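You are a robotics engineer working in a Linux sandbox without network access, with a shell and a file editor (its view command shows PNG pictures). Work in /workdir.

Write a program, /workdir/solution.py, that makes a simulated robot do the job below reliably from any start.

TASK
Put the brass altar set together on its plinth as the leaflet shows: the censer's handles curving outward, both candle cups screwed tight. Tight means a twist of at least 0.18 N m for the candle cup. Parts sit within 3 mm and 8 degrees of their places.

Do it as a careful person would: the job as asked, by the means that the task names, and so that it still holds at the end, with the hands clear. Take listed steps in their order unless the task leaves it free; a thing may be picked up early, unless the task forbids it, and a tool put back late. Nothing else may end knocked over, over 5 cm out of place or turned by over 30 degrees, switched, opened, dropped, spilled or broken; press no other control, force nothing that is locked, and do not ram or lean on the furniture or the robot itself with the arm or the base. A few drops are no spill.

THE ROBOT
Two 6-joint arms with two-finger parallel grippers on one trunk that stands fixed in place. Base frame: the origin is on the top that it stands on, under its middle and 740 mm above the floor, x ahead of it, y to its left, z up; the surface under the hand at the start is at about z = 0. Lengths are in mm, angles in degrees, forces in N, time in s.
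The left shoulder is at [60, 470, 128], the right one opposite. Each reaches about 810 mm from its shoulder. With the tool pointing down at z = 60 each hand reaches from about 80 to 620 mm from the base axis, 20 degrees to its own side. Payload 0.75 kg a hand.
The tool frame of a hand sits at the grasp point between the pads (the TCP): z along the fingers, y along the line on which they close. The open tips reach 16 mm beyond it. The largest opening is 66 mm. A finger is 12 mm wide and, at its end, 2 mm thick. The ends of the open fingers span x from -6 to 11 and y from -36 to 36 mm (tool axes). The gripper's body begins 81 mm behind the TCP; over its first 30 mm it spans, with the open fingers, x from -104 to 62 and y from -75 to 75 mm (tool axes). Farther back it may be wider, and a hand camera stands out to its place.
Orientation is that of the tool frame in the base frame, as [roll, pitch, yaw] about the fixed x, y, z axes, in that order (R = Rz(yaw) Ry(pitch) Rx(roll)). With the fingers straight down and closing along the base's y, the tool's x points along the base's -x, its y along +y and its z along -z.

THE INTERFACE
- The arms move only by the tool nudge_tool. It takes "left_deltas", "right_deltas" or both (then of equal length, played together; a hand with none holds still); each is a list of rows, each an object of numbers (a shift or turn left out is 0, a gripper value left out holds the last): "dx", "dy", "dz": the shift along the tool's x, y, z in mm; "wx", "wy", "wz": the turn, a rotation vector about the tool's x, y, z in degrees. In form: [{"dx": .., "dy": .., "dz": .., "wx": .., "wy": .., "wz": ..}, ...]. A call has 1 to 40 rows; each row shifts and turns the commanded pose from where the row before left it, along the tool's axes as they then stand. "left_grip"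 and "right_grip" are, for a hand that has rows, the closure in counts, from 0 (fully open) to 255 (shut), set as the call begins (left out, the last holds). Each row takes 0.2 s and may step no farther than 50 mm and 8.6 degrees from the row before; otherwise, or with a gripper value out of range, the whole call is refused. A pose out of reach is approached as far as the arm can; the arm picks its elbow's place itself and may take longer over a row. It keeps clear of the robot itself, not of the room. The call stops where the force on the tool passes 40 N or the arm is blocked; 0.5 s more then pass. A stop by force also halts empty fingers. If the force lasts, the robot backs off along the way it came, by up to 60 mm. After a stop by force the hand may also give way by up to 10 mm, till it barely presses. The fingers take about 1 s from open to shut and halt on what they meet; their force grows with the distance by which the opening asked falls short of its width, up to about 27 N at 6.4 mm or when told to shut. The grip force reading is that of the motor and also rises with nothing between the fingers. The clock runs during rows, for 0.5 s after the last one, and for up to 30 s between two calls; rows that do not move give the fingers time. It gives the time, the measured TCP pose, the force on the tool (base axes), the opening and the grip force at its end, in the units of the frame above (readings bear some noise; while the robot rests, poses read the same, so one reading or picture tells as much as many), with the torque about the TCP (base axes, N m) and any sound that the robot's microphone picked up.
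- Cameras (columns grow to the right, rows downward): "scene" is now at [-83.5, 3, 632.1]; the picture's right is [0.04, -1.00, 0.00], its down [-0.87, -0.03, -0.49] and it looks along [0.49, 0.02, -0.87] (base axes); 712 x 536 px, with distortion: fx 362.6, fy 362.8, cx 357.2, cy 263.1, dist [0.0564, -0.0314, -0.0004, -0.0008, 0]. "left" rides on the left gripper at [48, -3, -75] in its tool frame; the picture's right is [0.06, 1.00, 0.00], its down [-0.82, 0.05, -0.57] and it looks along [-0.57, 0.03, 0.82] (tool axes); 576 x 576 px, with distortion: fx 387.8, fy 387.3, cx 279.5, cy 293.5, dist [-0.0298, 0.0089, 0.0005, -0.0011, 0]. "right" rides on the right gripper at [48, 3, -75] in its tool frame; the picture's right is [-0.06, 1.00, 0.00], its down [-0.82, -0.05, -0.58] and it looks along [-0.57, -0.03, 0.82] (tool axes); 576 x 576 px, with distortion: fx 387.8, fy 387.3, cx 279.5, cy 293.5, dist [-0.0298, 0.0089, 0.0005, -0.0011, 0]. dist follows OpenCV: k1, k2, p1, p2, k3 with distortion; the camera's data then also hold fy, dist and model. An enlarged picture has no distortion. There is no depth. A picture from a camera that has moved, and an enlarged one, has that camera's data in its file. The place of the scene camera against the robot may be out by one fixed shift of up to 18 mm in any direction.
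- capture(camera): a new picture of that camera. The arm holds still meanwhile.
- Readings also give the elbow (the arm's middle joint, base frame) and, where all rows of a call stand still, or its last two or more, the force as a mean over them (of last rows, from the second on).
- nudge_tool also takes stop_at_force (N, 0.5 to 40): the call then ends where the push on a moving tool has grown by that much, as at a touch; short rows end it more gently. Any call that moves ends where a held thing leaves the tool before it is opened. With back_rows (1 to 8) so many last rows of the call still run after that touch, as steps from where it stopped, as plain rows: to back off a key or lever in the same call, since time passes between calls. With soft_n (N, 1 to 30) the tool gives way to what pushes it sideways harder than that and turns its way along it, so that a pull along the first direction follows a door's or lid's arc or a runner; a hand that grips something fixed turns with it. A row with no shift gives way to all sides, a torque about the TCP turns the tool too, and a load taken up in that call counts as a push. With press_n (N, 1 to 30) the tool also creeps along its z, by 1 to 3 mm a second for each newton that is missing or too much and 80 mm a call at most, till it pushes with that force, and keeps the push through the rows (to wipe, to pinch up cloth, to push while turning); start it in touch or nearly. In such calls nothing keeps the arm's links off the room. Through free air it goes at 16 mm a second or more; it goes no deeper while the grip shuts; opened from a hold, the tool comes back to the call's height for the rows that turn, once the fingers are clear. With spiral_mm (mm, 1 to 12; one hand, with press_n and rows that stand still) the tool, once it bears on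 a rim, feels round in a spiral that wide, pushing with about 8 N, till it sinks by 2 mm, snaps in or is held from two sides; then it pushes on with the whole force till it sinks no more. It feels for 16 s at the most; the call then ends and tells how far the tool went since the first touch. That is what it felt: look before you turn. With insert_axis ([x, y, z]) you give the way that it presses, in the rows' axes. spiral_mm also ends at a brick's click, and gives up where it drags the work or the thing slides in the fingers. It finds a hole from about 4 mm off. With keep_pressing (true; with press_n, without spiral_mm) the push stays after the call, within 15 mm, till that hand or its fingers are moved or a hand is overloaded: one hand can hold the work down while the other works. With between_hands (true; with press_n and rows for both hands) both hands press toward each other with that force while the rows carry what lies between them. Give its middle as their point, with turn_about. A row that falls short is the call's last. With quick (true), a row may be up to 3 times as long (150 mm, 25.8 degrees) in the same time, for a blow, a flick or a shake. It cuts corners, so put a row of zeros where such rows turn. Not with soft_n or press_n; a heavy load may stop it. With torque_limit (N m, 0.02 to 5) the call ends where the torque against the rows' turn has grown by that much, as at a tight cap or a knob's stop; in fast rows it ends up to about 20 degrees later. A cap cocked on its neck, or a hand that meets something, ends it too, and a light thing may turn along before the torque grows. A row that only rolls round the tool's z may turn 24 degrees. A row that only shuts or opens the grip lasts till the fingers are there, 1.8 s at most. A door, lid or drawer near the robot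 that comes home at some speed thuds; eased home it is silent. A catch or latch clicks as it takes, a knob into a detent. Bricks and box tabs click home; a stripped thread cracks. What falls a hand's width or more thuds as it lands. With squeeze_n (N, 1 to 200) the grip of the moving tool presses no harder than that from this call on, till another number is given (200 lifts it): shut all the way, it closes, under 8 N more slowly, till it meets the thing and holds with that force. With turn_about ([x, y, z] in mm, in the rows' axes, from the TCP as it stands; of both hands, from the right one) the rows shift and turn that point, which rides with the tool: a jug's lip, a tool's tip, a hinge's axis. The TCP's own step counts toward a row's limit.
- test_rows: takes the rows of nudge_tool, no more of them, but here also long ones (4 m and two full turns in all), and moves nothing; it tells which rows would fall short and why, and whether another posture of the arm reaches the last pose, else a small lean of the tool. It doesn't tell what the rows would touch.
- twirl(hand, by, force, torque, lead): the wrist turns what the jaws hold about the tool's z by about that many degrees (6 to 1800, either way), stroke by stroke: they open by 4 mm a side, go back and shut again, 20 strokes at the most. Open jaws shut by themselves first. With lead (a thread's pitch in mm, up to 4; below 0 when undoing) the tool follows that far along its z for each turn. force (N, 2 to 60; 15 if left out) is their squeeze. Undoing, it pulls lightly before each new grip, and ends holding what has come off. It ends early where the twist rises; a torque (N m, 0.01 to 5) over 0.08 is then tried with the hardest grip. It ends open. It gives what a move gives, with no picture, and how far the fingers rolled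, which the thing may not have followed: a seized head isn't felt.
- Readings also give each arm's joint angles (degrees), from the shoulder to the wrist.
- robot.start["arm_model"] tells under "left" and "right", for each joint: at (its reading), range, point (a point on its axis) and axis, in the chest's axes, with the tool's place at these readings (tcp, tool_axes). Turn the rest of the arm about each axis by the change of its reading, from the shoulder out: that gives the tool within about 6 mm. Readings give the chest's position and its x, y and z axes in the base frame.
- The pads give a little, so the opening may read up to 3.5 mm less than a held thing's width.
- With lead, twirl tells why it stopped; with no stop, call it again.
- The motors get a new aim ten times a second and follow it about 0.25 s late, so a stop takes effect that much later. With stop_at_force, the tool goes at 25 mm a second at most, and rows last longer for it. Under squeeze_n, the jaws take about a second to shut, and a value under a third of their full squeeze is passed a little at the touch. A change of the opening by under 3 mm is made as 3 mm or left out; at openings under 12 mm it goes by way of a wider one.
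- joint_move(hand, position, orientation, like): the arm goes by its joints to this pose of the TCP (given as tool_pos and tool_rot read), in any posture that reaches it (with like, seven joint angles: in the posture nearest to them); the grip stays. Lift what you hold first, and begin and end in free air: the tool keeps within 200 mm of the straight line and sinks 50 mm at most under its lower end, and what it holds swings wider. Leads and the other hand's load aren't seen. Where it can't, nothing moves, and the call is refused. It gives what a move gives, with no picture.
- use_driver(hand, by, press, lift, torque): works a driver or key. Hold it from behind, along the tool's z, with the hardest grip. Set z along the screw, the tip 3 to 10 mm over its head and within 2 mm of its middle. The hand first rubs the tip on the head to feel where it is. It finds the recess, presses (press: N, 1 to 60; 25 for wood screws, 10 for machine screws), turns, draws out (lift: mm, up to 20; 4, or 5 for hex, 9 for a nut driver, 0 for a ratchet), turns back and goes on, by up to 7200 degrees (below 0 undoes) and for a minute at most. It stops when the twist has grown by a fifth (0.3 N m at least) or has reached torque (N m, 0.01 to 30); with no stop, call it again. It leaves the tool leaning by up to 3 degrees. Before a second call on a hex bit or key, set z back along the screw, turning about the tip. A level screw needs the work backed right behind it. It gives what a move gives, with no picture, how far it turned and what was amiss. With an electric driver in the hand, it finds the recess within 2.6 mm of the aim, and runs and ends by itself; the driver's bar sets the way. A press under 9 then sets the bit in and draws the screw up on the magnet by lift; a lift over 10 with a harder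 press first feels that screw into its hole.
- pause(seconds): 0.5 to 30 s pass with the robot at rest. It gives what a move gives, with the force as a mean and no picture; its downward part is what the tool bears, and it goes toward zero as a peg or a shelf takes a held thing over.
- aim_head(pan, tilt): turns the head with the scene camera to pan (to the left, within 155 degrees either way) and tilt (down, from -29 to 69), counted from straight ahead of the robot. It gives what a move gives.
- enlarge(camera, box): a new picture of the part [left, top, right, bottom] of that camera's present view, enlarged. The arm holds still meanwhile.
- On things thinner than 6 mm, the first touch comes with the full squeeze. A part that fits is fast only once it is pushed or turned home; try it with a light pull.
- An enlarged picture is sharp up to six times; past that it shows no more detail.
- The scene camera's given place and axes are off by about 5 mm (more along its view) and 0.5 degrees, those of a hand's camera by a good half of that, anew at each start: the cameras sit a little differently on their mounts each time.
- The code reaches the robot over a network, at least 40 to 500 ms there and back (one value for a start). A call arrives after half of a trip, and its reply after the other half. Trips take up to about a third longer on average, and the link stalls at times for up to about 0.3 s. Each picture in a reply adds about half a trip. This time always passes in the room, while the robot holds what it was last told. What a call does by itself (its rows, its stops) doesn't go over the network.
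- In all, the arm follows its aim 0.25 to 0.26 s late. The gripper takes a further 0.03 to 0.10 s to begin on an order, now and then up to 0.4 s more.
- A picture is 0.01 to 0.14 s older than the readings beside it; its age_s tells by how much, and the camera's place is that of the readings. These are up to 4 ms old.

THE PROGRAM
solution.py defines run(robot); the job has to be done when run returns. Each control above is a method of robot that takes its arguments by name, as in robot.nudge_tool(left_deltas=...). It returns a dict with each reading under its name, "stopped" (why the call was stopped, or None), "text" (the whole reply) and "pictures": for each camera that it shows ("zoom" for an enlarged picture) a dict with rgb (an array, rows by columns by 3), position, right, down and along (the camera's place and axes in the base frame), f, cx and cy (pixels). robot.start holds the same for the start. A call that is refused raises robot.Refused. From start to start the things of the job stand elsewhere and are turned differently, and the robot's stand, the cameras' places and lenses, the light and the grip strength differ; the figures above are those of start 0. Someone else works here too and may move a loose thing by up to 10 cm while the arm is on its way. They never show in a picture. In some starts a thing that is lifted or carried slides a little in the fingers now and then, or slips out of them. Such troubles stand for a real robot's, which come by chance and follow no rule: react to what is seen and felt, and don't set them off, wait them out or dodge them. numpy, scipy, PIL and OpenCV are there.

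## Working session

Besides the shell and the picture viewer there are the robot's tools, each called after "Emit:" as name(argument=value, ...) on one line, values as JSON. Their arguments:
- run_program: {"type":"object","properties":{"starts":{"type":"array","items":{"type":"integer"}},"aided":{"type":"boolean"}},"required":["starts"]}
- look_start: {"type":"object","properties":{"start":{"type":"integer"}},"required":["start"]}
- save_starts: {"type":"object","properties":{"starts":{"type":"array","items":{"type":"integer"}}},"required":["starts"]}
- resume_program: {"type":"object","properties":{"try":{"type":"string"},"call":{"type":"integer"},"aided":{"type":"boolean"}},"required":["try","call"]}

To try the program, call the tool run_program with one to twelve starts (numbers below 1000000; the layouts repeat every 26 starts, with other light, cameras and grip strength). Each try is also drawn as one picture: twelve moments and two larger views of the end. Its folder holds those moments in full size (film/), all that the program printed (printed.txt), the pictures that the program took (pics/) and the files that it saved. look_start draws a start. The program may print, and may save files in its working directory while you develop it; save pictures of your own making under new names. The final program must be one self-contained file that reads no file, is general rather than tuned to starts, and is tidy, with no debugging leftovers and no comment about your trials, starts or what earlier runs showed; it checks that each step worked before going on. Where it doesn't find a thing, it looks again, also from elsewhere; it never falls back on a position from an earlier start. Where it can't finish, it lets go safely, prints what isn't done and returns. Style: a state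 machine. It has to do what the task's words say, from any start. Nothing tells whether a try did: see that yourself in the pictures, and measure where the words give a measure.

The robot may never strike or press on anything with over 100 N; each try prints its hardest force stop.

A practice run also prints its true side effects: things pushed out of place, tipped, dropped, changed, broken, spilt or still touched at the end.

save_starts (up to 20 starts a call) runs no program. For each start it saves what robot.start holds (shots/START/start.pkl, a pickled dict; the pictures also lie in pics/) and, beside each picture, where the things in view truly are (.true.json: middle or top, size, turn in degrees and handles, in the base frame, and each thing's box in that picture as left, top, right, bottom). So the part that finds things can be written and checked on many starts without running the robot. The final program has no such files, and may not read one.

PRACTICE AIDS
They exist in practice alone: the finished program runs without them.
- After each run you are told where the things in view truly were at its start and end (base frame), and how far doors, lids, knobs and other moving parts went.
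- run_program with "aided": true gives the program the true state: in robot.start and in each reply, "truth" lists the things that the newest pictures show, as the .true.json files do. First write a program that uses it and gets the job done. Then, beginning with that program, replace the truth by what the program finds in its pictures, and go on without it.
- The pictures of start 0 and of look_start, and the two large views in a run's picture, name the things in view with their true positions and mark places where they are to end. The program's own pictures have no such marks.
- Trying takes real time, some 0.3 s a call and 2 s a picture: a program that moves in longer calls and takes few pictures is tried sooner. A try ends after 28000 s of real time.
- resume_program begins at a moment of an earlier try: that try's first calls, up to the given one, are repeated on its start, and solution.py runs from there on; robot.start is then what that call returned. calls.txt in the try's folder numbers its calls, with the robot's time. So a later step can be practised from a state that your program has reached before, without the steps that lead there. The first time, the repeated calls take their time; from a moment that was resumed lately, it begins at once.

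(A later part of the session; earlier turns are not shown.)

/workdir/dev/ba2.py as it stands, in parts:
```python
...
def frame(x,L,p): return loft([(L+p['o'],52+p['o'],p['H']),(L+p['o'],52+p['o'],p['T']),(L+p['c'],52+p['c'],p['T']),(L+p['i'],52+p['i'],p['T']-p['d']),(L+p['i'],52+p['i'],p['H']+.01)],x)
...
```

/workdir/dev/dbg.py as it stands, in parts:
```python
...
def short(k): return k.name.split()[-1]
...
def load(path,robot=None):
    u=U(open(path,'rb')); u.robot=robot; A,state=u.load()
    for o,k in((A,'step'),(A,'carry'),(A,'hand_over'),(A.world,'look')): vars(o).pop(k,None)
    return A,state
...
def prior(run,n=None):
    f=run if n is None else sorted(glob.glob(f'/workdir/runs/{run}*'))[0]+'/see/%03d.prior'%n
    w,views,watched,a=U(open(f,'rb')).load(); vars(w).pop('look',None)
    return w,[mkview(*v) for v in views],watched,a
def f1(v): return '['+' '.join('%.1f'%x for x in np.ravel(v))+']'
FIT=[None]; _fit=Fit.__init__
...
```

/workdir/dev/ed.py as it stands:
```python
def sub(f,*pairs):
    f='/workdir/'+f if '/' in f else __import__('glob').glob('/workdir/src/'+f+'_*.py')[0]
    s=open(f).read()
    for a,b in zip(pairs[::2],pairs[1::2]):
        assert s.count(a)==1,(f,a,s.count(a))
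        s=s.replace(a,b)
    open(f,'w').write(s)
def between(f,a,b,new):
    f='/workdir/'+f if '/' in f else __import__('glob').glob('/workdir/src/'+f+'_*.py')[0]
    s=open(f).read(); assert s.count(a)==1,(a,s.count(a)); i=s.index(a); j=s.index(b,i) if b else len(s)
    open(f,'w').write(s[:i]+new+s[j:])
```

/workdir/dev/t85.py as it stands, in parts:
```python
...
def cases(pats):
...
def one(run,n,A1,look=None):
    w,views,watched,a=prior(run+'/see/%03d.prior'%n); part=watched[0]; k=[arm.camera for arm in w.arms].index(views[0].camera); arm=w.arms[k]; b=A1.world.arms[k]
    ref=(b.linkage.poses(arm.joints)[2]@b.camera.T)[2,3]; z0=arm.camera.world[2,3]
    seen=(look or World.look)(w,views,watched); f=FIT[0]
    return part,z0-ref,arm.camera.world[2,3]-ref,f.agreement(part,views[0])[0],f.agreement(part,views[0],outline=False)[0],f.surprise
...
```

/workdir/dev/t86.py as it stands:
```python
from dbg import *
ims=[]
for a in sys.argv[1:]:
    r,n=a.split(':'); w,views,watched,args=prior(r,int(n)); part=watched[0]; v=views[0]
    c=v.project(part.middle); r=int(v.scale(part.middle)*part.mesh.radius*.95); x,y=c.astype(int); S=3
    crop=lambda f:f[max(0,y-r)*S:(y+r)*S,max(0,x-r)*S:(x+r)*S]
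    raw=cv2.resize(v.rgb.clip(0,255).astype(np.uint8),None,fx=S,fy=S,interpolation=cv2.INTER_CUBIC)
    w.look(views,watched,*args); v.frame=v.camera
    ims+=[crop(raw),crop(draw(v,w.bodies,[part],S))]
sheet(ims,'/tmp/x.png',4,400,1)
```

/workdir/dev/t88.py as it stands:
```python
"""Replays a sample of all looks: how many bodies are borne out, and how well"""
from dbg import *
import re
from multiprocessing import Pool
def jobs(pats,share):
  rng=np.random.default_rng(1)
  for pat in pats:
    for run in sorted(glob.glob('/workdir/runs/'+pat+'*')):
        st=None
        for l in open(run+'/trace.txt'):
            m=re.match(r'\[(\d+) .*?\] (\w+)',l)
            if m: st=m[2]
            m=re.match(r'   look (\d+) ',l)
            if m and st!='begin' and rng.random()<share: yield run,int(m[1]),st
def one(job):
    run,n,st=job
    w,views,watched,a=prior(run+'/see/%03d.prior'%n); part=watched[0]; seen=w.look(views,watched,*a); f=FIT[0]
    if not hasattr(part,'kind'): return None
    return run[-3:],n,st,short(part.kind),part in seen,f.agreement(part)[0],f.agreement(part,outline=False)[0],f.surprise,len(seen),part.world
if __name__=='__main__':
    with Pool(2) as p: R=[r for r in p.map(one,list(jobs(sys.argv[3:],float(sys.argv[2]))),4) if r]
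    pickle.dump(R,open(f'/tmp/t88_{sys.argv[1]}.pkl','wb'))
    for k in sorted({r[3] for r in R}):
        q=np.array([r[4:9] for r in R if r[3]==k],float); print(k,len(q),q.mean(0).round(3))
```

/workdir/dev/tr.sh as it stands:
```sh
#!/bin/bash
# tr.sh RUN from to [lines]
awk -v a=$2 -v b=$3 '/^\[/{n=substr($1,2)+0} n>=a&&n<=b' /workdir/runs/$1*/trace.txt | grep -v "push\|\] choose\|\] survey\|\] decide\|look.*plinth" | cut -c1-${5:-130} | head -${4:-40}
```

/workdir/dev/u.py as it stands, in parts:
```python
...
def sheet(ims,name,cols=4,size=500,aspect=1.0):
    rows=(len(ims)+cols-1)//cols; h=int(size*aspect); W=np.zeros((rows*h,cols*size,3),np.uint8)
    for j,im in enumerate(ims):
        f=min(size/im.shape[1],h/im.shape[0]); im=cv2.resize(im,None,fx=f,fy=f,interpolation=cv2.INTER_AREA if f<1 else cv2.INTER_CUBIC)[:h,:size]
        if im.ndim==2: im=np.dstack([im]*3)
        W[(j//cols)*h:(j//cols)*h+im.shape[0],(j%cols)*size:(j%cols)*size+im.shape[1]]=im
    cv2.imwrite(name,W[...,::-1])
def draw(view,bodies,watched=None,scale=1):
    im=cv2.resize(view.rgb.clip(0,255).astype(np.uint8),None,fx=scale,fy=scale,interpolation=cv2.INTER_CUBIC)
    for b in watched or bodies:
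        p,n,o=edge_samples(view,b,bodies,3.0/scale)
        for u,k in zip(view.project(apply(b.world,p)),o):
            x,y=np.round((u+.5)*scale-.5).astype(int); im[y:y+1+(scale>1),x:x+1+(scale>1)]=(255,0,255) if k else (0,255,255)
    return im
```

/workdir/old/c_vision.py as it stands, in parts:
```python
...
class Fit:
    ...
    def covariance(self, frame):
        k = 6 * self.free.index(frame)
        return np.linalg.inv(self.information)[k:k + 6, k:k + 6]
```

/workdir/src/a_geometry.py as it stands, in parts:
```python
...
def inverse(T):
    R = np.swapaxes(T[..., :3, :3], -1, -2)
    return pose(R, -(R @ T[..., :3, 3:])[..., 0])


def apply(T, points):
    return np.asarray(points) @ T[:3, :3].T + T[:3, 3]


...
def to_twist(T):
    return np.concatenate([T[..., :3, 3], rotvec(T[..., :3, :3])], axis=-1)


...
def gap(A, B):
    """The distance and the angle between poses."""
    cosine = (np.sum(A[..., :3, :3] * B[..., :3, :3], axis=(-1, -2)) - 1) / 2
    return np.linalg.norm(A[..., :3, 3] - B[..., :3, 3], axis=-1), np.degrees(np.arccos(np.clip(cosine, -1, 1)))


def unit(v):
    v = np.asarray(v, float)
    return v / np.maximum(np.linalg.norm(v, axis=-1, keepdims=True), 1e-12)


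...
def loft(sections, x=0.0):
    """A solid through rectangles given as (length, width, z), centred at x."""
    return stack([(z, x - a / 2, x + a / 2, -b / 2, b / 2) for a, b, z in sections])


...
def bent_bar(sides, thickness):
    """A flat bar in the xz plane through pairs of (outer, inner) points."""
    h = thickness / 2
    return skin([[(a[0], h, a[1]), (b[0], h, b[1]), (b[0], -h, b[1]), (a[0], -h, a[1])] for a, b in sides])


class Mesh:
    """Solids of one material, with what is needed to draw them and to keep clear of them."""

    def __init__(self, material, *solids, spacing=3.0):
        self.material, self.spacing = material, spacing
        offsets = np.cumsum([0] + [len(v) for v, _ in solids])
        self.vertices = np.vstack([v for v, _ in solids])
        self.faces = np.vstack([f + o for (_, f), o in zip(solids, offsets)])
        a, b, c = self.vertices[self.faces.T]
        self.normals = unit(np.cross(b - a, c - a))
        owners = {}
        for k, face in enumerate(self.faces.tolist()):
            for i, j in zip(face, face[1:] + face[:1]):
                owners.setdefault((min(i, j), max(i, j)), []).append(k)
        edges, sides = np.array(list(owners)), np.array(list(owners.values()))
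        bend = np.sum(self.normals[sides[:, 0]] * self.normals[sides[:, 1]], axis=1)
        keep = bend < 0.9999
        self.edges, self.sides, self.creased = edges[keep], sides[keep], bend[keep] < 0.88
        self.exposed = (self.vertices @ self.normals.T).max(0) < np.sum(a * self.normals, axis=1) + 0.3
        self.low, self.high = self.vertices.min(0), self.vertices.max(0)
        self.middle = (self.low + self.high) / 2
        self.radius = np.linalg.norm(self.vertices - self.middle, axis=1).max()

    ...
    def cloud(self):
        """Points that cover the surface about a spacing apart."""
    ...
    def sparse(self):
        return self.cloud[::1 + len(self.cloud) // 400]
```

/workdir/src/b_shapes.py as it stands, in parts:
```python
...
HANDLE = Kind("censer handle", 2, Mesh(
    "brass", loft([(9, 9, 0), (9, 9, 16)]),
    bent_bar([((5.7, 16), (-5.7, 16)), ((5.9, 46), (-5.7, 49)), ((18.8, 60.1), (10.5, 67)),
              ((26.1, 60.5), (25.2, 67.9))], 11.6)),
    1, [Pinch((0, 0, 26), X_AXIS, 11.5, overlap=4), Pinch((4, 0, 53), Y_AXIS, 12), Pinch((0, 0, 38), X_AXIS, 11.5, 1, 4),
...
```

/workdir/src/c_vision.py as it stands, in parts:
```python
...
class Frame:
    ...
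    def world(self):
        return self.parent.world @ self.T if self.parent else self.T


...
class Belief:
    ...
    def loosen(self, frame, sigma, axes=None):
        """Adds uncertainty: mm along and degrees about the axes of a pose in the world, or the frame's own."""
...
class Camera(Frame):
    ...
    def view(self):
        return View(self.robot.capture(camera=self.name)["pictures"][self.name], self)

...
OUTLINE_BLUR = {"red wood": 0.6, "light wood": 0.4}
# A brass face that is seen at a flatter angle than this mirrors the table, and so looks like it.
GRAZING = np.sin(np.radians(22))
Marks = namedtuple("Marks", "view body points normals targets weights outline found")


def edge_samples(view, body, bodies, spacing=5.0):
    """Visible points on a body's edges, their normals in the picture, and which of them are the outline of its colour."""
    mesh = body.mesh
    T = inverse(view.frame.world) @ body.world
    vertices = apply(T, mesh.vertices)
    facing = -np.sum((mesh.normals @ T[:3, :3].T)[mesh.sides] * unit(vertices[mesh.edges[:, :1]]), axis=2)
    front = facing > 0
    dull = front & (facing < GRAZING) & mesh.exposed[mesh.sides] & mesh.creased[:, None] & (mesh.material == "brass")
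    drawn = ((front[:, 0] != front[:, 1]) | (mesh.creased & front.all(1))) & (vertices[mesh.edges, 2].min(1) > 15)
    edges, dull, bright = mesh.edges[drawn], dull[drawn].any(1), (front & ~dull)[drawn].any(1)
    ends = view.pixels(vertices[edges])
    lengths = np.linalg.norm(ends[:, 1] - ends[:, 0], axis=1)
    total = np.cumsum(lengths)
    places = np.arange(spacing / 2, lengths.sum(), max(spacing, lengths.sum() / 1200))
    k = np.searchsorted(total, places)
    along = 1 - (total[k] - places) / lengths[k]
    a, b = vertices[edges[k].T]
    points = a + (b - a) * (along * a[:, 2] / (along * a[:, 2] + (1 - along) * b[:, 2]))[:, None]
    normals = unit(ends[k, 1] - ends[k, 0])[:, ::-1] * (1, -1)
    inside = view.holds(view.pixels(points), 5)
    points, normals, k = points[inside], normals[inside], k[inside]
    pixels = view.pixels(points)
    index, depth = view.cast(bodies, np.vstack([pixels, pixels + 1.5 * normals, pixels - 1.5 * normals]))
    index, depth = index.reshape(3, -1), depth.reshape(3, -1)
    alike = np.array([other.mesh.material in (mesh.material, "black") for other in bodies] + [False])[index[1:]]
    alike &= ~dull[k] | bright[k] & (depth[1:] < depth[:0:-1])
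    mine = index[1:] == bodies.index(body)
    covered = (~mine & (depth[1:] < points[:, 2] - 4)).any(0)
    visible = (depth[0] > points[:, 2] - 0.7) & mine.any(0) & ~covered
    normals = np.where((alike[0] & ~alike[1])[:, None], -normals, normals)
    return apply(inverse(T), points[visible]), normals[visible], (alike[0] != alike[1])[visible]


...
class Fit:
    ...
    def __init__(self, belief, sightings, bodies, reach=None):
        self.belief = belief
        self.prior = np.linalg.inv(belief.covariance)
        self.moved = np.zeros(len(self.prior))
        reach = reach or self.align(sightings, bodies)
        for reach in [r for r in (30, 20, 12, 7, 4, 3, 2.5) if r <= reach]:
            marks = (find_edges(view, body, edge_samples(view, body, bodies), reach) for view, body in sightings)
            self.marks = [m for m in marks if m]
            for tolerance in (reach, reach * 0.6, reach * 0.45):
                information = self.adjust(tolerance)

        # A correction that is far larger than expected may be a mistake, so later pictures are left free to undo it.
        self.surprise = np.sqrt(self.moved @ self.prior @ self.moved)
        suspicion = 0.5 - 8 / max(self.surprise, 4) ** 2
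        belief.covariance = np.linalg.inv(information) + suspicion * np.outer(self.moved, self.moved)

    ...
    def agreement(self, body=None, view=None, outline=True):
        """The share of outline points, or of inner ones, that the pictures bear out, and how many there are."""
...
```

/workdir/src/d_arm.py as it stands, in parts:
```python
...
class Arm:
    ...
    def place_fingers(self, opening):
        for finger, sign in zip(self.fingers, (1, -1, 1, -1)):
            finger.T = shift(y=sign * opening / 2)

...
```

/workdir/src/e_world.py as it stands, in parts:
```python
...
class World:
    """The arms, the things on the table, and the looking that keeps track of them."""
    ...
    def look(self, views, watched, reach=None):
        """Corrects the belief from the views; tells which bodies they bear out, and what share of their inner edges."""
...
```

View /tmp/x.png

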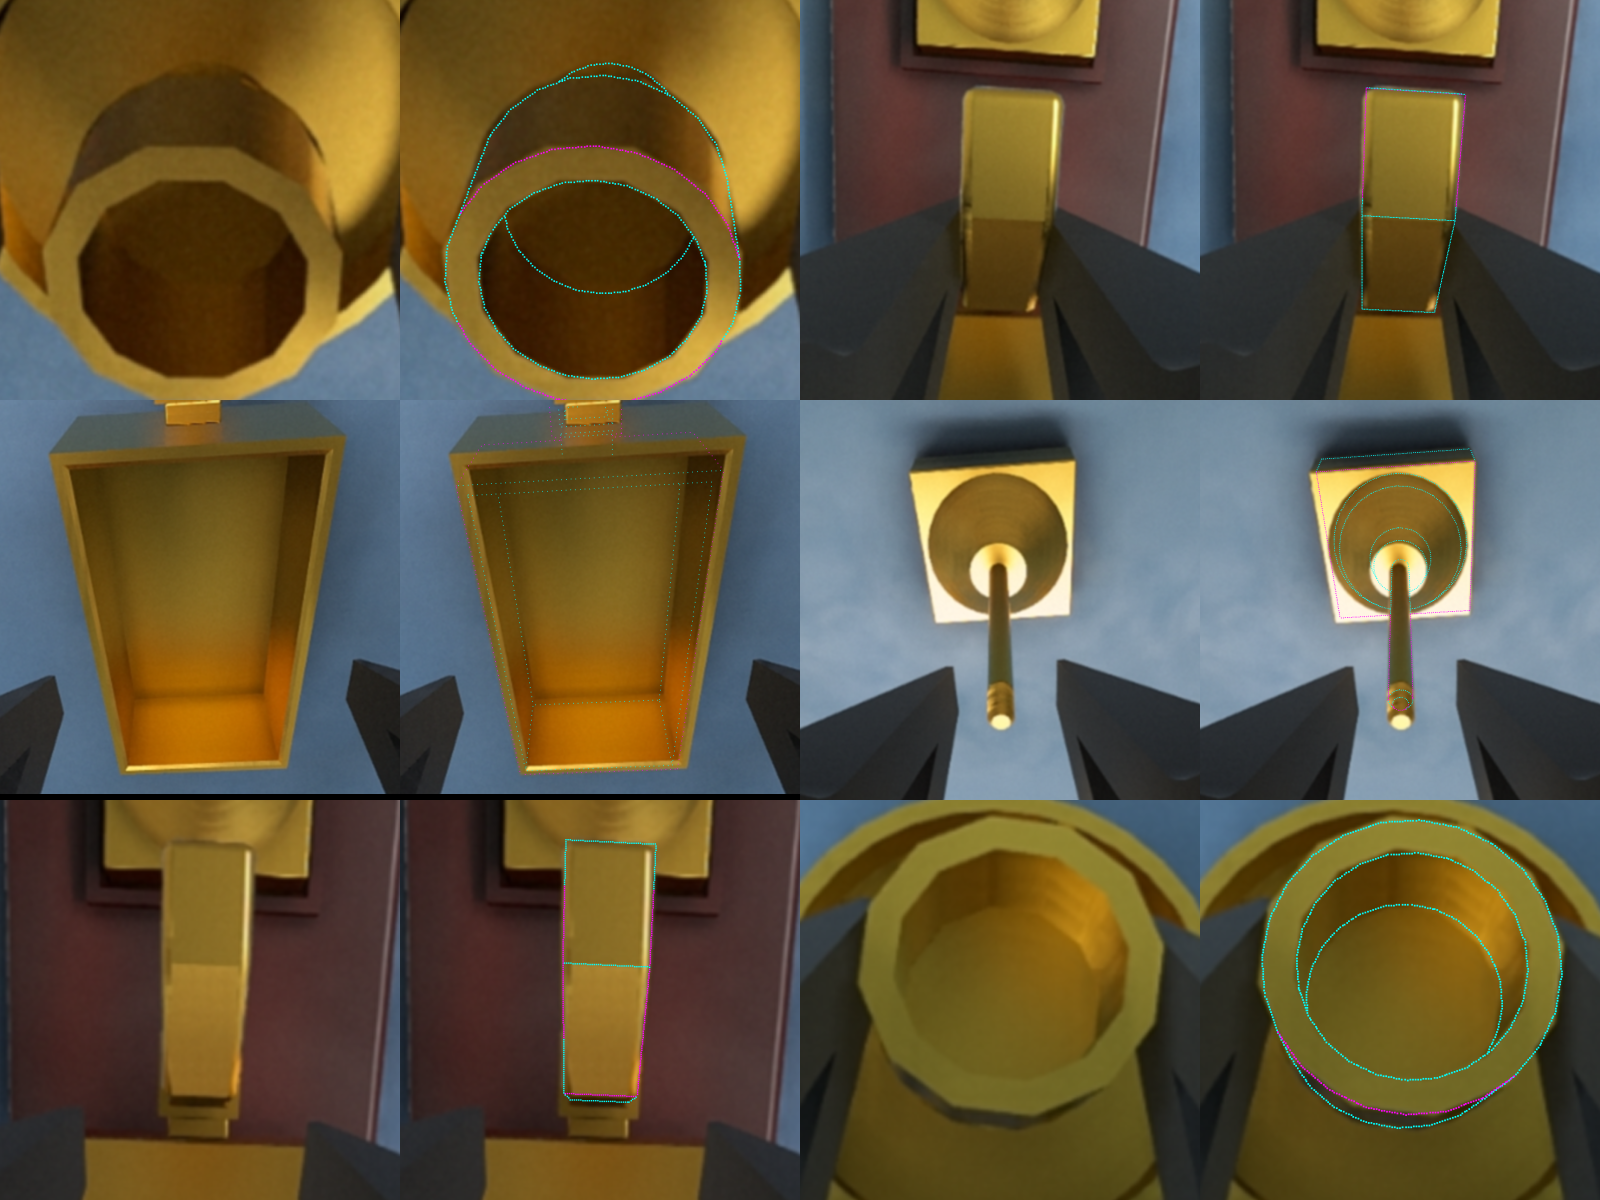

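```bash
cd /workdir/dev; python - <<'E'
from ed import *
between('c','# A brass face that is seen','Marks = namedtuple(','''# Brass that is seen at a flat angle mirrors the table. Below the first angle it looks dull, below the second like the table.
DULL, GRAZING = np.sin(np.radians([33, 16]))
''')
between('c','def edge_samples(','    ends = view.pixels','''def mirrors_table(body, bodies):
    """Whether a body is of brass and has no other brass under it."""
    return body.mesh.material == "brass" and all(np.hypot(*(other.middle - body.middle)[:2]) > other.mesh.radius
                                                 for other in bodies if other is not body and other.mesh.material == "brass")


def edge_samples(view, body, bodies, spacing=5.0):
    """Visible points on a body's edges, their normals in the picture, and which of them are an outline of its colour."""
    mesh = body.mesh
    T = inverse(view.frame.world) @ body.world
    vertices = apply(T, mesh.vertices)
    facing = -np.sum((mesh.normals @ T[:3, :3].T)[mesh.sides] * unit(vertices[mesh.edges[:, :1]]), axis=2)
    front = facing > 0
    drawn = ((front[:, 0] != front[:, 1]) | (mesh.creased & front.all(1))) & (vertices[mesh.edges, 2].min(1) > 15)
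    mirroring = front & mesh.exposed[mesh.sides] & mesh.creased[:, None] & mirrors_table(body, bodies)
    dull, grazing = (mirroring & (facing < limit) for limit in (DULL, GRAZING))
    edges, fading, faint = mesh.edges[drawn], (front.all(1) & dull.any(1))[drawn], np.all(grazing | ~front, axis=1)[drawn]
''')
sub('c','''    alike &= ~dull[k] | bright[k] & (depth[1:] < depth[:0:-1])
''','''    alike &= ~faint[k] & ~(fading[k] & (depth[1:] > depth[:0:-1]))
''')
E
sed -i 's/fading, faint = mesh.edges\[drawn\], (front.all(1) & dull.any(1))/fading, faint = mesh.edges[drawn], (front.all(1) \& (dull.sum(1) == 1))/' ../src/c_vision.py
export OMP_NUM_THREADS=1 OPENBLAS_NUM_THREADS=1; python t85.py 027; cat > t89.py <<'E'
import pickle,numpy as np
from dbg import *
a,b=(pickle.load(open(f'/tmp/t88_{k}.pkl','rb')) for k in sys.argv[1:3])
D=sorted([(y[5]+y[6]-x[5]-x[6],x[0],x[1],x[2],x[3],x[5],y[5],x[6],y[6],x[8],y[8],*gap(x[9],y[9])) for x,y in zip(a,b)])
for d in D[:8]+D[-6:]: print(*[('%.2f'%v if isinstance(v,float) else v) for v in d])
print('pose change',np.percentile([d[-2] for d in D],[50,90,99]).round(2),np.percentile([d[-1] for d in D],[50,90,99]).round(2))
E
time python t88.py new 0.35 027; python t89.py old new
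```

```text
116 32 bowl before 1.9 after 4.6 outline 0.72 inner 0.21 s3.6
116 47 handle before 3.8 after 3.1 outline 0.78 inner 0.76 s5.8
122 14 foot before 8.1 after 7.4 outline 0.69 inner 0.45 s3.2
122 44 handle before 3.7 after 3.6 outline 0.90 inner 0.89 s3.2
122 53 handle before 10.6 after 10.0 outline 0.50 inner 0.51 s1.3
122 55 handle before 10.3 after 6.7 outline 0.68 inner 0.46 s7.5
124 29 bowl before -0.4 after -1.0 outline 0.69 inner 0.75 s3.6
149 rms [1.97 1.45] mean [0.71 0.17 0.94 0.78 2.32]
bowl 22 [1.   0.89 0.7  2.6  3.54]
cup 155 [1.   0.94 0.92 3.1  7.83]
dish 70 [1.   0.87 0.79 3.6  4.19]
foot 53 [1.   0.93 0.67 2.64 1.72]
handle 76 [1.   0.85 0.85 2.51 3.5 ]
lid 21 [1.   0.9  0.85 2.97 6.05]
plinth 45 [1.   0.93 0.89 1.85 5.42]
stand 29 [1.   0.86 0.91 2.83 3.35]
stem 42 [1.   0.91 0.96 3.   4.98]
-0.45 119 85 reach dish 0.78 0.70 0.66 0.30 1 1 0.57 7.99
-0.37 122 93 reach dish 0.91 0.76 0.95 0.73 1 1 0.51 1.92
-0.29 124 61 release handle 0.94 0.65 0.82 0.82 8 8 0.34 0.52
-0.29 118 59 insert handle 0.95 0.78 0.86 0.74 8 8 1.39 1.03
-0.27 114 56 recover handle 0.94 0.90 0.84 0.61 1 1 1.21 0.51
-0.26 115 58 hand_over handle 0.97 0.95 0.97 0.72 1 1 1.79 1.20
-0.26 122 103 reach dish 0.60 0.62 0.72 0.44 1 1 1.44 6.07
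-0.25 121 78 reach dish 0.65 0.81 0.76 0.35 1 1 0.09 0.32
0.41 118 44 grasp handle 0.76 0.89 0.69 0.96 1 1 0.68 0.30
0.53 119 80 grasp dish 0.69 1.00 0.73 0.94 1 1 1.67 3.48
0.65 115 83 grasp dish 0.68 0.99 0.62 0.96 1 1 1.76 3.55
0.67 112 75 grasp dish 0.71 0.99 0.57 0.96 1 1 1.92 3.87
0.86 122 78 reach dish 0.12 0.57 0.20 0.61 0 1 1.24 5.47
1.02 122 104 grasp dish 0.51 1.00 0.34 0.87 1 1 4.74 2.78
pose change [0.02 0.8  3.21] [0.02 1.02 6.33]
real	3m44.057s
user	7m19.140s
sys	0m1.205s
```

```bash
cd /workdir/dev; python - <<'E'
from ed import *
sub('a','''        self.exposed = (self.vertices @ self.normals.T).max(0) < np.sum(a * self.normals, axis=1) + 0.3
''','',
'''        return self.cloud[::1 + len(self.cloud) // 400]''','''        return self.cloud[::1 + len(self.cloud) // 400]

    @cached_property
    def exposed(self):
        """The faces that have hardly any of the mesh in front of them."""
        planes = np.sum(self.vertices[self.faces[:, 0]] * self.normals, axis=1)
        return np.mean(self.sparse @ self.normals.T > planes + 0.5, axis=0) < 0.08''')
E
export OMP_NUM_THREADS=1 OPENBLAS_NUM_THREADS=1; python t85.py 027;  python t86.py 027_start119:85 027_start122:93 027_start121:78 027_start116:32 027_start115:58 027_start114:56
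```

```text
112 12 foot before 1.0 after -0.4 outline 0.69 inner 0.71 s1.9
112 18 foot before -0.1 after -1.3 outline 0.62 inner 0.74 s2.4
113 12 foot before 0.2 after -0.7 outline 0.69 inner 0.62 s1.7
114 12 foot before 5.0 after -1.4 outline 0.62 inner 0.60 s4.9
114 18 foot before -1.0 after -0.8 outline 0.62 inner 0.68 s3.3
115 12 foot before 0.9 after -0.8 outline 0.69 inner 0.63 s2.0
116 12 foot before -0.2 after 0.4 outline 0.67 inner 0.84 s1.4
116 32 bowl before 1.9 after 4.2 outline 0.85 inner 0.35 s3.5
116 47 handle before 3.8 after 3.1 outline 0.78 inner 0.76 s5.8
117 12 foot before 1.1 after -0.8 outline 0.63 inner 0.73 s1.9
118 12 foot before -1.6 after -1.0 outline 0.62 inner 0.68 s2.7
118 20 foot before -4.3 after -2.1 outline 0.61 inner 0.66 s3.7
119 12 foot before -0.6 after -0.4 outline 0.68 inner 0.71 s1.0
120 12 foot before -0.6 after -0.4 outline 0.65 inner 0.74 s1.0
120 25 foot before 0.4 after -2.2 outline 0.65 inner 0.54 s3.3
121 16 foot before 1.9 after -0.5 outline 0.66 inner 0.66 s2.5
121 22 foot before 1.7 after -0.9 outline 0.63 inner 0.68 s2.9
122 13 foot before 5.3 after 1.8 outline 0.68 inner 0.75 s5.9
122 14 foot before 8.1 after 5.5 outline 0.50 inner 0.51 s4.5
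122 20 foot before 3.1 after 0.1 outline 0.57 inner 0.71 s5.6
122 21 foot before 1.3 after -0.7 outline 0.60 inner 0.55 s2.2
122 44 handle before 3.7 after 3.6 outline 0.90 inner 0.89 s3.2
122 53 handle before 10.6 after 10.0 outline 0.50 inner 0.51 s1.3
122 55 handle before 10.3 after 6.7 outline 0.68 inner 0.46 s7.5
124 12 foot before -0.5 after -0.4 outline 0.63 inner 0.69 s0.8
124 18 foot before 0.4 after -1.1 outline 0.65 inner 0.73 s2.7
124 29 bowl before -0.4 after -1.0 outline 0.68 inner 0.75 s3.7
149 rms [1.97 1.39] mean [0.71 0.15 0.87 0.8  2.33]
```

View /tmp/x.png

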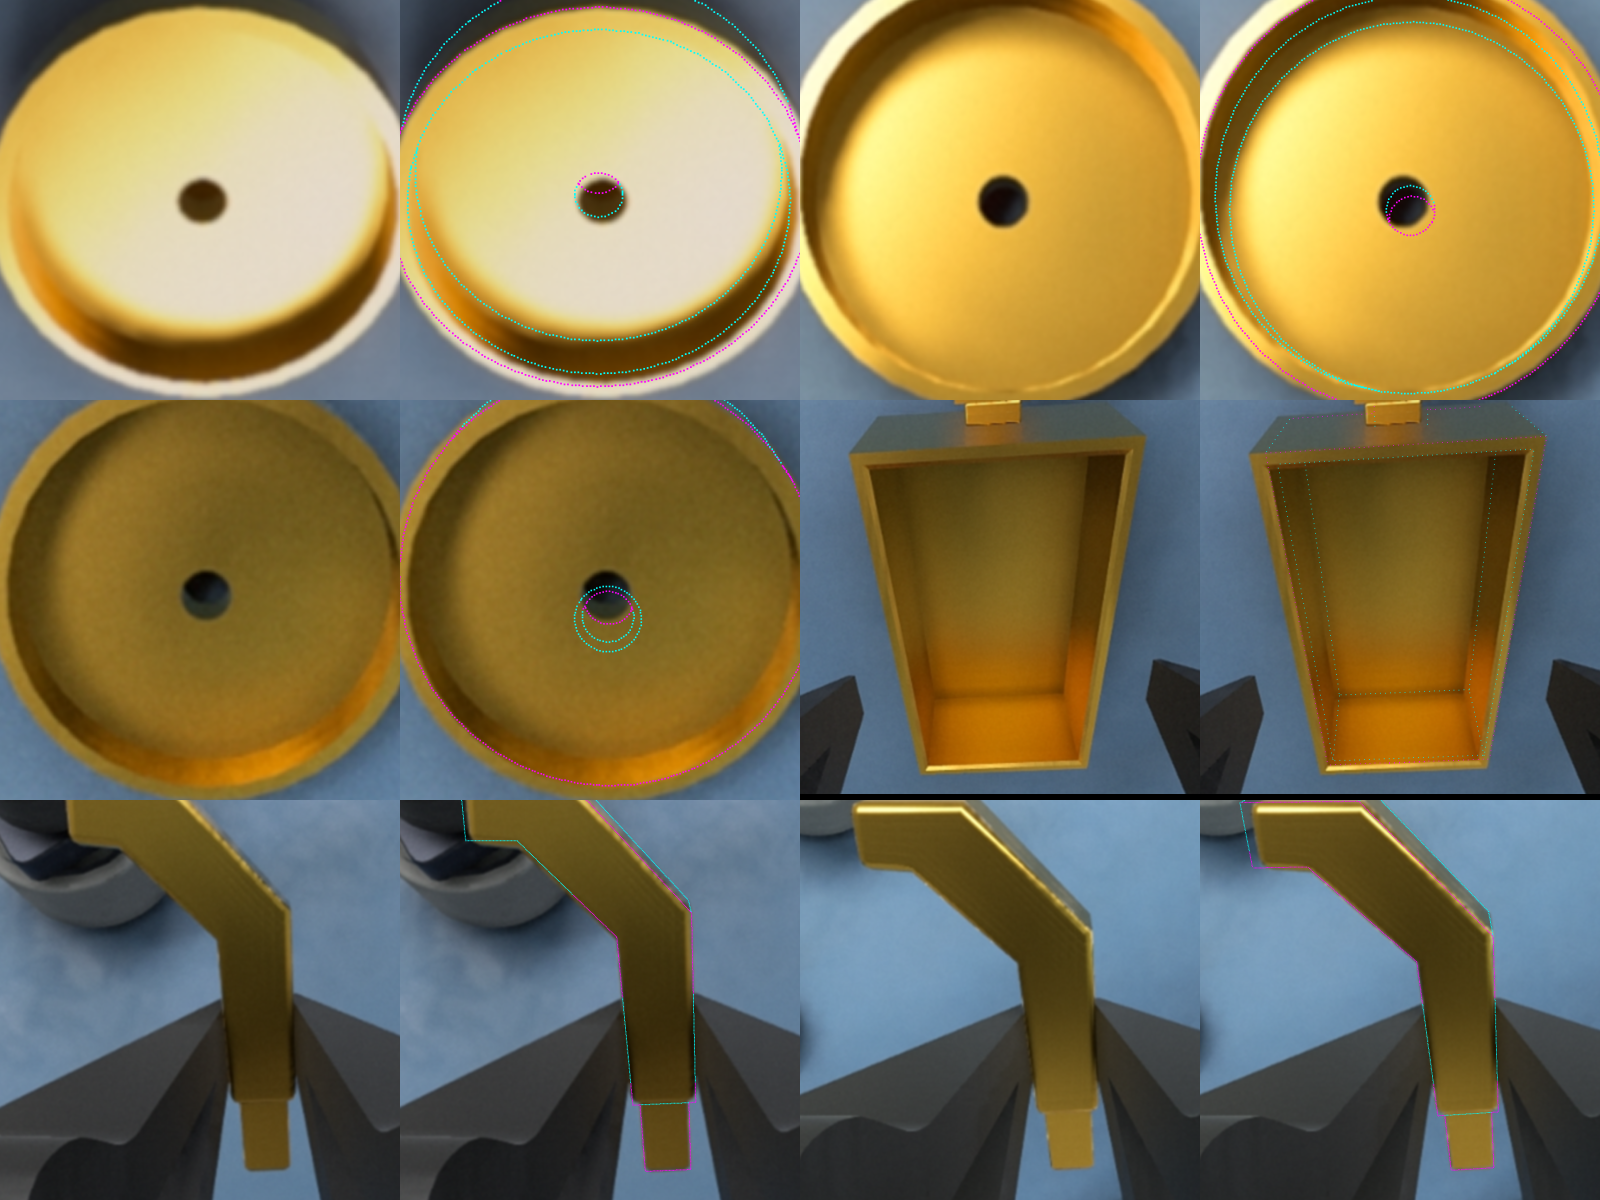

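```bash
cd /workdir/dev; python - <<'E'
from ed import *
between('a','''

    @cached_property
    def exposed(self):''',None,'\n')
sub('a','''        self.low, self.high =''','''        planes, (main_vertices, main_faces) = np.sum(a * self.normals, axis=1), solids[0]
        self.exposed = ((main_vertices @ self.normals.T).max(0) < planes + 0.3) & (np.arange(len(a)) < len(main_faces))
        self.low, self.high =''',
'''"""Solids of one material, with what''','''"""Solids of one material, the main one first, with what''')
sub('b','''    "brass", loft([(9, 9, 0), (9, 9, 16)]),
    bent_bar([((5.7, 16), (-5.7, 16)), ((5.9, 46), (-5.7, 49)), ((18.8, 60.1), (10.5, 67)),
              ((26.1, 60.5), (25.2, 67.9))], 11.6)),''','''    "brass", bent_bar([((5.7, 16), (-5.7, 16)), ((5.9, 46), (-5.7, 49)), ((18.8, 60.1), (10.5, 67)),
                       ((26.1, 60.5), (25.2, 67.9))], 11.6), loft([(9, 9, 0), (9, 9, 16)])),''')
sub('c','''> other.mesh.radius
''','''> other.mesh.radius + 10
''')
E
tail -5 ../src/a_geometry.py
export OMP_NUM_THREADS=1 OPENBLAS_NUM_THREADS=1; python t85.py 027; cat > t90.py <<'E'
from dbg import *
r,n=sys.argv[1].split(':'); w,views,watched,args=prior(r,int(n)); part=watched[0]; v=views[0]
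ims=[draw(v,w.bodies,[part],2)]; T0=part.world; C0=v.frame.world
w.look(views,watched,*args); f=FIT[0]
print([ (f.agreement(part,x),f.agreement(part,x,False)) for x in views]); print(to_twist(inverse(T0)@part.world),to_twist(inverse(C0)@v.camera.world))
for x in views: x.frame=x.camera; ims.append(draw(x,w.bodies,[part],2))
sheet(ims[:2],'/tmp/x.png',2,900,1)
E
python t90.py 027_start116:32
```

```text
        return points[np.unique(np.floor(points / self.spacing), axis=0, return_index=True)[1]]

    @cached_property
    def sparse(self):
        return self.cloud[::1 + len(self.cloud) // 400]
116 47 handle before 3.8 after 3.1 outline 0.76 inner 0.81 s5.8
122 14 foot before 8.1 after 7.5 outline 0.68 inner 0.45 s3.2
122 44 handle before 3.7 after 3.6 outline 0.89 inner 0.89 s3.2
122 53 handle before 10.6 after 10.1 outline 0.43 inner 0.57 s1.2
122 55 handle before 10.3 after 7.9 outline 0.69 inner 0.67 s6.6
124 29 bowl before -0.4 after -1.0 outline 0.68 inner 0.76 s3.7
149 rms [1.97 1.45] mean [0.71 0.13 0.94 0.78 2.33]
[((np.float64(0.9669811320754716), np.int64(212)), (np.float64(0.6220238095238095), np.int64(336))), ((np.float64(0.8366013071895425), np.int64(153)), (np.float64(0.8603896103896104), np.int64(308)))]
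[ 1.88  0.49  0.03  0.09  0.01 -0.28] [ 1.02 -1.25  3.83 -0.02  0.02  0.24]
```

View /tmp/x.png

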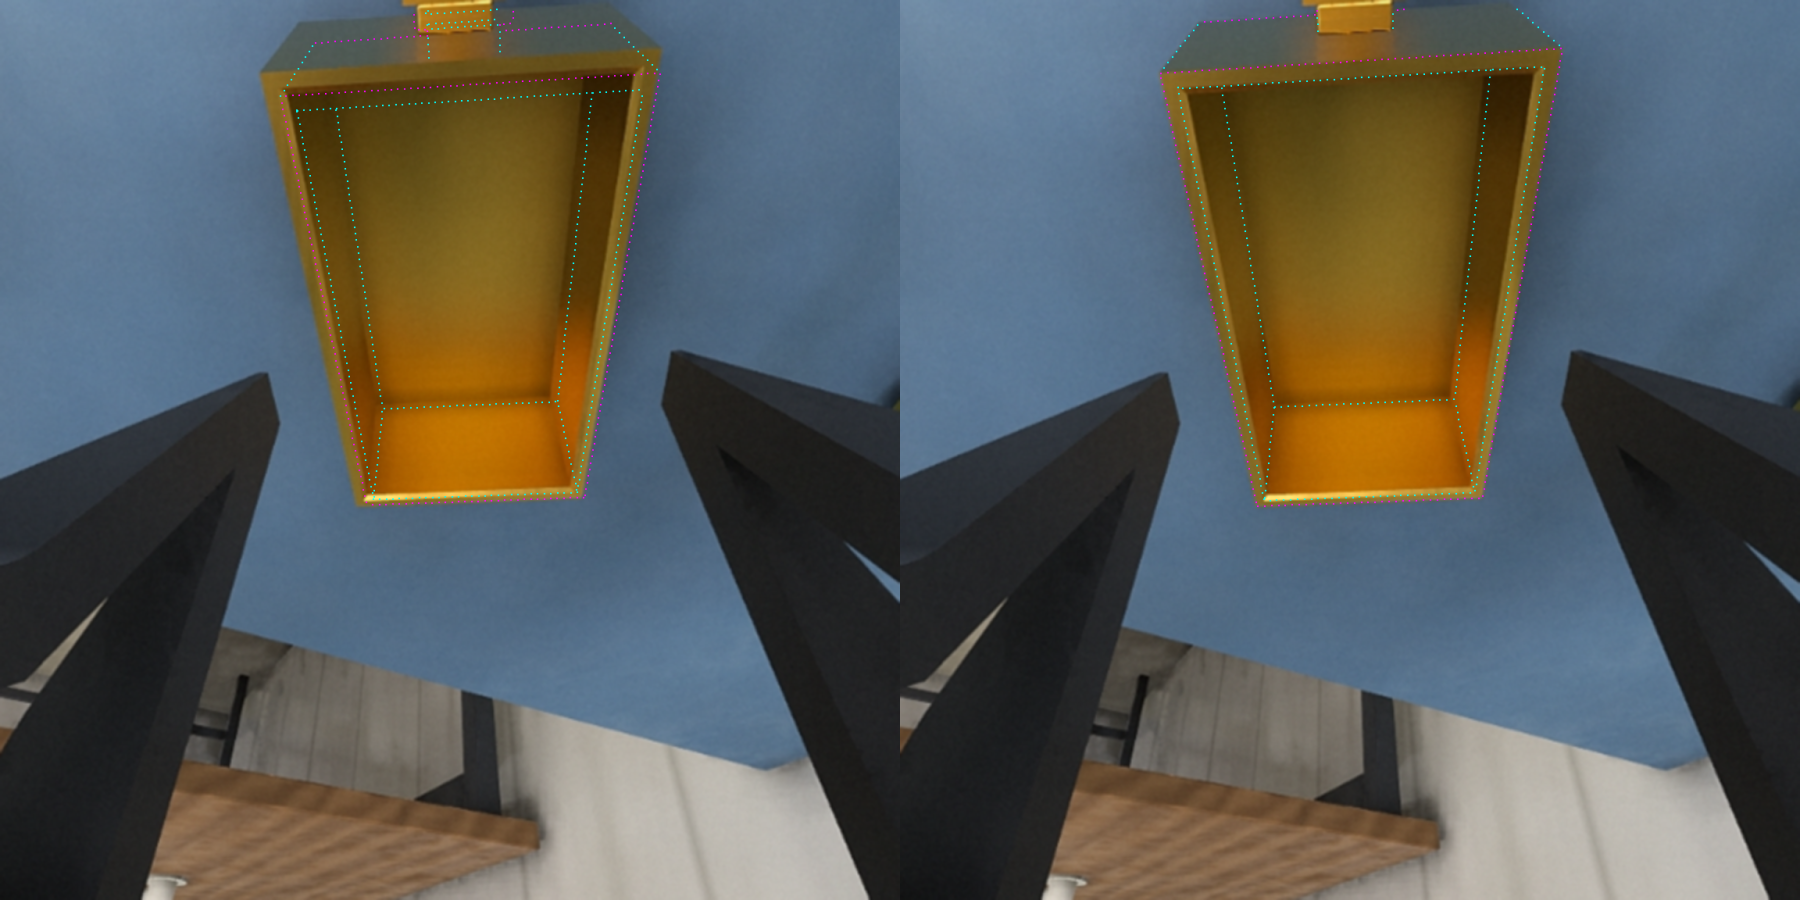

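```bash
cd /workdir/dev; cat > t91.py <<'E'
from t85 import *
for k in(0.1,0.2,0.35):
    def look(w,views,watched):
        arm=next(a for a in w.arms if a.camera is views[0].camera); w.belief.loosen(arm.linkage,np.array(LINKAGE_SIGMA)*k); return World.look(w,views,watched)
    R=[]
    for run,n,A1 in cases(['027']):
        part,e0,e1,o,i,s=one(run,n,A1,look); R.append((e0,e1,o,i,s))
        if abs(e1)>3 or o<.7: print(k,run[-3:],n,short(part.kind),'before %.1f after %.1f outline %.2f inner %.2f s%.1f'%(e0,e1,o,i,s))
    R=np.array(R); print(k,len(R),'rms',np.sqrt((R[:,:2]**2).mean(0)).round(2),'mean',R.mean(0).round(2))
E
export OMP_NUM_THREADS=1 OPENBLAS_NUM_THREADS=1; python t91.py
```

```text
0.1 115 56 handle before 1.0 after 4.1 outline 0.96 inner 1.00 s1.4
0.1 116 32 bowl before 1.9 after 4.5 outline 0.68 inner 0.32 s2.0
0.1 122 14 foot before 8.1 after 5.2 outline 0.70 inner 0.44 s2.7
0.1 122 55 handle before 10.3 after 4.5 outline 0.73 inner 0.86 s4.5
0.1 149 rms [1.97 1.15] mean [ 0.71 -0.18  0.95  0.77  1.6 ]
0.2 115 56 handle before 1.0 after 4.3 outline 0.95 inner 1.00 s0.8
0.2 116 32 bowl before 1.9 after 4.6 outline 0.82 inner 0.36 s2.8
0.2 122 12 foot before 0.0 after 0.9 outline 0.39 inner 0.51 s2.0
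0.2 122 14 foot before 8.1 after 5.0 outline 0.70 inner 0.45 s1.8
0.2 149 rms [1.97 1.22] mean [ 0.71 -0.22  0.95  0.77  1.28]
0.35 115 56 handle before 1.0 after 4.2 outline 0.95 inner 1.00 s0.5
0.35 116 32 bowl before 1.9 after 4.7 outline 0.82 inner 0.36 s2.3
0.35 122 109 cup before 0.9 after -3.0 outline 0.96 inner 1.00 s1.0
0.35 124 49 handle before 0.3 after 3.3 outline 0.82 inner 0.63 s0.9
0.35 149 rms [1.97 1.2 ] mean [ 0.71 -0.29  0.95  0.78  1.08]
```

```bash
cd /workdir/dev; python - <<'E'
from ed import *
sub('c','''        # A correction that is far larger than expected may be a mistake, so later pictures are left free to undo it.
        self.surprise = np.sqrt(self.moved @ self.prior @ self.moved)
        suspicion = 0.5 - 8 / max(self.surprise, 4) ** 2
''','''        # A correction that is unexpectedly large or fits poorly may be a mistake, so later pictures are left free to undo it.
        self.surprise = np.sqrt(self.moved @ self.prior @ self.moved)
        suspicion = max(0.5 - 8 / max(self.surprise, 4) ** 2, min(1, (0.8 - self.agreement()[0]) / 0.2))
''')
E
./tr.sh 027_start122 0 14 40 200; grep -n "stopped\|Trouble" ../runs/027_start122/trace.txt | head
```

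```text
[0 0s 0r] begin 
   look 1 s1.2 finger:79 finger:93 
   look 2 s5.9 finger:97 finger:97 
   look 3 s0.8 finger:94 finger:97 
   look 4 s3.4 finger:100 finger:95 
   found plinth q0.97 [365.2 116.3 15.1] tilt 0
   found block q0.90 [373.2 -184.7 12.0] tilt 0
   found bowl q0.91 [200.6 97.8 36.1] tilt 0
   found foot q0.82 [15.0 -185.5 54.6] tilt 0
   found dish q0.91 [-44.7 178.5 8.0] tilt 0
   found stand q0.91 [184.3 263.9 19.1] tilt 0
   found lid q0.88 [402.5 456.5 30.3] tilt 0
   found foot q0.89 [204.5 479.2 54.6] tilt 0
   found dish q0.96 [338.8 -300.1 8.1] tilt 0
   found cup q0.89 [78.7 337.8 12.9] tilt 76
   found handle q0.92 [123.3 -270.4 5.9] tilt 90
   found handle q0.92 [229.6 -55.9 5.8] tilt 90
   found stem q0.86 [66.4 151.7 28.0] tilt 0
   found stem q0.88 [139.1 -60.3 28.0] tilt 0
   found cup q0.94 [274.3 -180.6 12.9] tilt 76
213:Trouble in 'grasp': the right arm was stopped: stopped in row 3 (right hand): the force on the tool passed its limit at 56 N (the readings are from after the stop); the commanded pose is now the measured one
223:Trouble in 'grasp': the right arm was stopped: stopped in row 2 (right hand): the force on the tool passed its limit at 46 N (the readings are from after the stop); the commanded pose is now the measured one
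```

```bash
cd /workdir/dev; cat > t92.py <<'E'
from dbg import *
for run in sorted(glob.glob('/workdir/runs/027*')):
    A1,_=load(sorted(glob.glob(run+'/snap/*'))[-1]); s=run[-3:]
    for k in(0,1):
        w,v1,_,_=prior(run+'/see/%03d.prior'%(2*k+1)); w2,v2,_,_=prior(run+'/see/%03d.prior'%(2*k+2)); arm=w.arms[k]; v2[0].frame=v2[0].camera=arm.camera; T0=arm.camera.T.copy(); s+=' |'
        for p in range(2):
            for o,v in((20.4,v1[0]),(66,v2[0])):
                arm.place_fingers(o); v.frame=v.camera; w.look([v],arm.fingers[:2],7); s+=' s%.1f'%FIT[0].surprise
            sl=w.belief.slots[arm.camera]; s+=f1(to_twist(inverse(T0)@arm.camera.T)[:3])+'±%.1f'%np.sqrt(np.linalg.eigvalsh(w.belief.covariance[np.ix_(sl[:3],sl[:3])])[-1])
        s+=' end'+f1(to_twist(inverse(T0)@A1.world.arms[k].camera.T)[:3])
    print(s)
E
python t92.py
```

```text
112 | s0.7 s4.6[-0.3 0.5 -1.2]±1.1 s1.8 s3.4[-0.4 0.6 -1.3]±0.2 end[-0.2 0.6 -1.5] | s1.7 s3.6[0.4 -1.0 0.7]±0.3 s0.7 s1.0[0.4 -1.0 0.6]±0.2 end[0.1 -1.0 0.7]
113 | s0.8 s1.3[0.3 0.5 0.6]±0.3 s0.8 s0.5[0.3 0.5 0.6]±0.2 end[0.3 0.6 0.6] | s0.9 s5.7[-0.4 0.6 -1.8]±1.9 s1.7 s5.2[-0.4 0.6 -1.8]±1.5 end[-0.5 0.8 -2.4]
114 | s0.9 s3.3[-0.7 0.3 -0.9]±0.3 s0.6 s0.8[-0.7 0.4 -1.0]±0.2 end[-0.6 0.2 -1.0] | s0.8 s1.8[0.1 0.4 0.3]±0.2 s0.4 s0.6[0.1 0.4 0.3]±0.2 end[-0.1 0.4 0.2]
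115 | s0.8 s2.3[-1.1 -0.4 0.2]±0.3 s0.5 s0.7[-1.2 -0.4 0.2]±0.2 end[-1.2 -0.4 0.1] | s1.0 s2.3[-0.2 -0.2 1.5]±0.3 s0.5 s0.7[-0.2 -0.2 1.5]±0.2 end[-0.2 -0.3 1.5]
116 | s1.0 s1.3[-1.0 0.6 -1.2]±0.3 s0.3 s0.4[-1.0 0.6 -1.2]±0.2 end[-0.9 0.6 -1.2] | s1.4 s0.7[0.7 -0.4 0.2]±0.3 s0.3 s0.4[0.8 -0.4 0.2]±0.2 end[0.6 -0.6 0.3]
117 | s1.6 s0.8[0.0 1.0 -0.8]±0.3 s0.4 s0.4[-0.1 1.0 -0.8]±0.2 end[0.0 0.9 -0.7] | s0.7 s1.5[0.5 0.0 -1.3]±0.3 s0.4 s0.4[0.5 0.0 -1.3]±0.2 end[0.4 -0.0 -1.3]
118 | s1.0 s3.4[0.4 0.4 -0.7]±0.3 s0.6 s0.9[0.4 0.4 -0.8]±0.2 end[0.2 0.0 -0.7] | s0.8 s3.8[0.7 0.1 0.3]±0.3 s0.7 s1.0[0.7 0.1 0.2]±0.2 end[0.4 0.0 0.3]
119 | s1.0 s2.9[-1.1 0.2 -1.0]±0.3 s0.5 s0.8[-1.2 0.2 -1.0]±0.2 end[-1.3 0.1 -1.0] | s0.8 s5.2[0.5 0.4 -1.3]±1.6 s1.7 s4.3[0.5 0.5 -1.3]±0.7 end[0.3 0.8 -2.2]
120 | s0.6 s0.4[0.4 0.6 -0.8]±0.3 s0.2 s0.3[0.3 0.6 -0.8]±0.2 end[0.6 0.6 -0.9] | s1.3 s1.4[-0.1 0.4 -0.7]±0.3 s0.4 s0.5[-0.0 0.4 -0.7]±0.2 end[-0.3 0.6 -0.7]
121 | s0.9 s2.1[0.3 -0.1 0.0]±0.3 s1.0 s0.8[0.4 -0.1 0.0]±0.2 end[0.6 -0.2 0.0] | s0.7 s2.4[0.8 0.1 -0.3]±0.3 s0.5 s0.7[0.8 0.1 -0.3]±0.2 end[0.6 0.0 -0.3]
122 | s1.2 s6.0[-0.1 0.6 -0.3]±2.0 s1.7 s5.4[-0.2 0.7 -0.3]±1.6 end[0.4 -0.1 2.0] | s0.8 s3.4[0.2 -0.1 1.0]±0.3 s0.6 s0.9[0.2 -0.0 0.9]±0.2 end[0.1 -0.1 1.1]
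124 | s1.1 s1.3[0.7 -0.5 1.1]±0.3 s0.5 s0.5[0.8 -0.5 1.1]±0.2 end[0.8 -0.9 1.1] | s0.8 s0.7[0.7 -0.2 -0.6]±0.3 s0.3 s0.3[0.8 -0.2 -0.6]±0.2 end[0.6 -0.3 -0.6]
```

```bash
cd /workdir/dev; sed -i 's/for o,v in((20.4,v1\[0\]),(66,v2\[0\])):/for o,v in((20.4,v1[0]),(66,v2[0]))[p:]:/' t92.py; python t92.py | grep "^1\(12\|13\|19\|22\)"; python - <<'E'
import pickle,glob
for run in sorted(glob.glob('/workdir/runs/027*')):
    L=pickle.load(open(run+'/log.pkl','rb'))[:16]
    print(run[-3:],[(r[s+'_opening']) for n,k,r in L for s in('left','right') if k.get(s+'_grip')==176])
E
```

```text
112 | s0.7 s4.6[-0.3 0.5 -1.2]±1.1 s0.6[-0.4 0.6 -1.5]±0.2 end[-0.2 0.6 -1.5] | s1.7 s3.6[0.4 -1.0 0.7]±0.3 s0.7[0.4 -0.9 0.6]±0.2 end[0.1 -1.0 0.7]
113 | s0.8 s1.3[0.3 0.5 0.6]±0.3 s0.4[0.3 0.5 0.6]±0.3 end[0.3 0.6 0.6] | s0.9 s5.7[-0.4 0.6 -1.8]±1.9 s0.4[-0.3 0.7 -2.1]±0.2 end[-0.5 0.8 -2.4]
119 | s1.0 s2.9[-1.1 0.2 -1.0]±0.3 s0.7[-1.2 0.3 -1.1]±0.2 end[-1.3 0.1 -1.0] | s0.8 s5.2[0.5 0.4 -1.3]±1.6 s0.5[0.5 0.5 -1.7]±0.2 end[0.3 0.8 -2.2]
122 | s1.2 s6.0[-0.1 0.6 -0.3]±2.0 s0.6[-0.1 0.8 -0.7]±0.2 end[0.4 -0.1 2.0] | s0.8 s3.4[0.2 -0.1 1.0]±0.3 s0.7[0.2 -0.0 0.9]±0.2 end[0.1 -0.1 1.1]
112 [20.8, 20.8]
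113 [20.5, 20.9]
114 [20.6, 20.6]
115 [20.7, 20.7]
116 [20.4, 20.4]
117 [20.3, 20.7]
118 [20.6, 20.9]
119 [20.6, 21.0]
120 [20.4, 20.6]
121 [20.0, 20.8]
122 [21.0, 20.8]
124 [20.3, 20.3]
```

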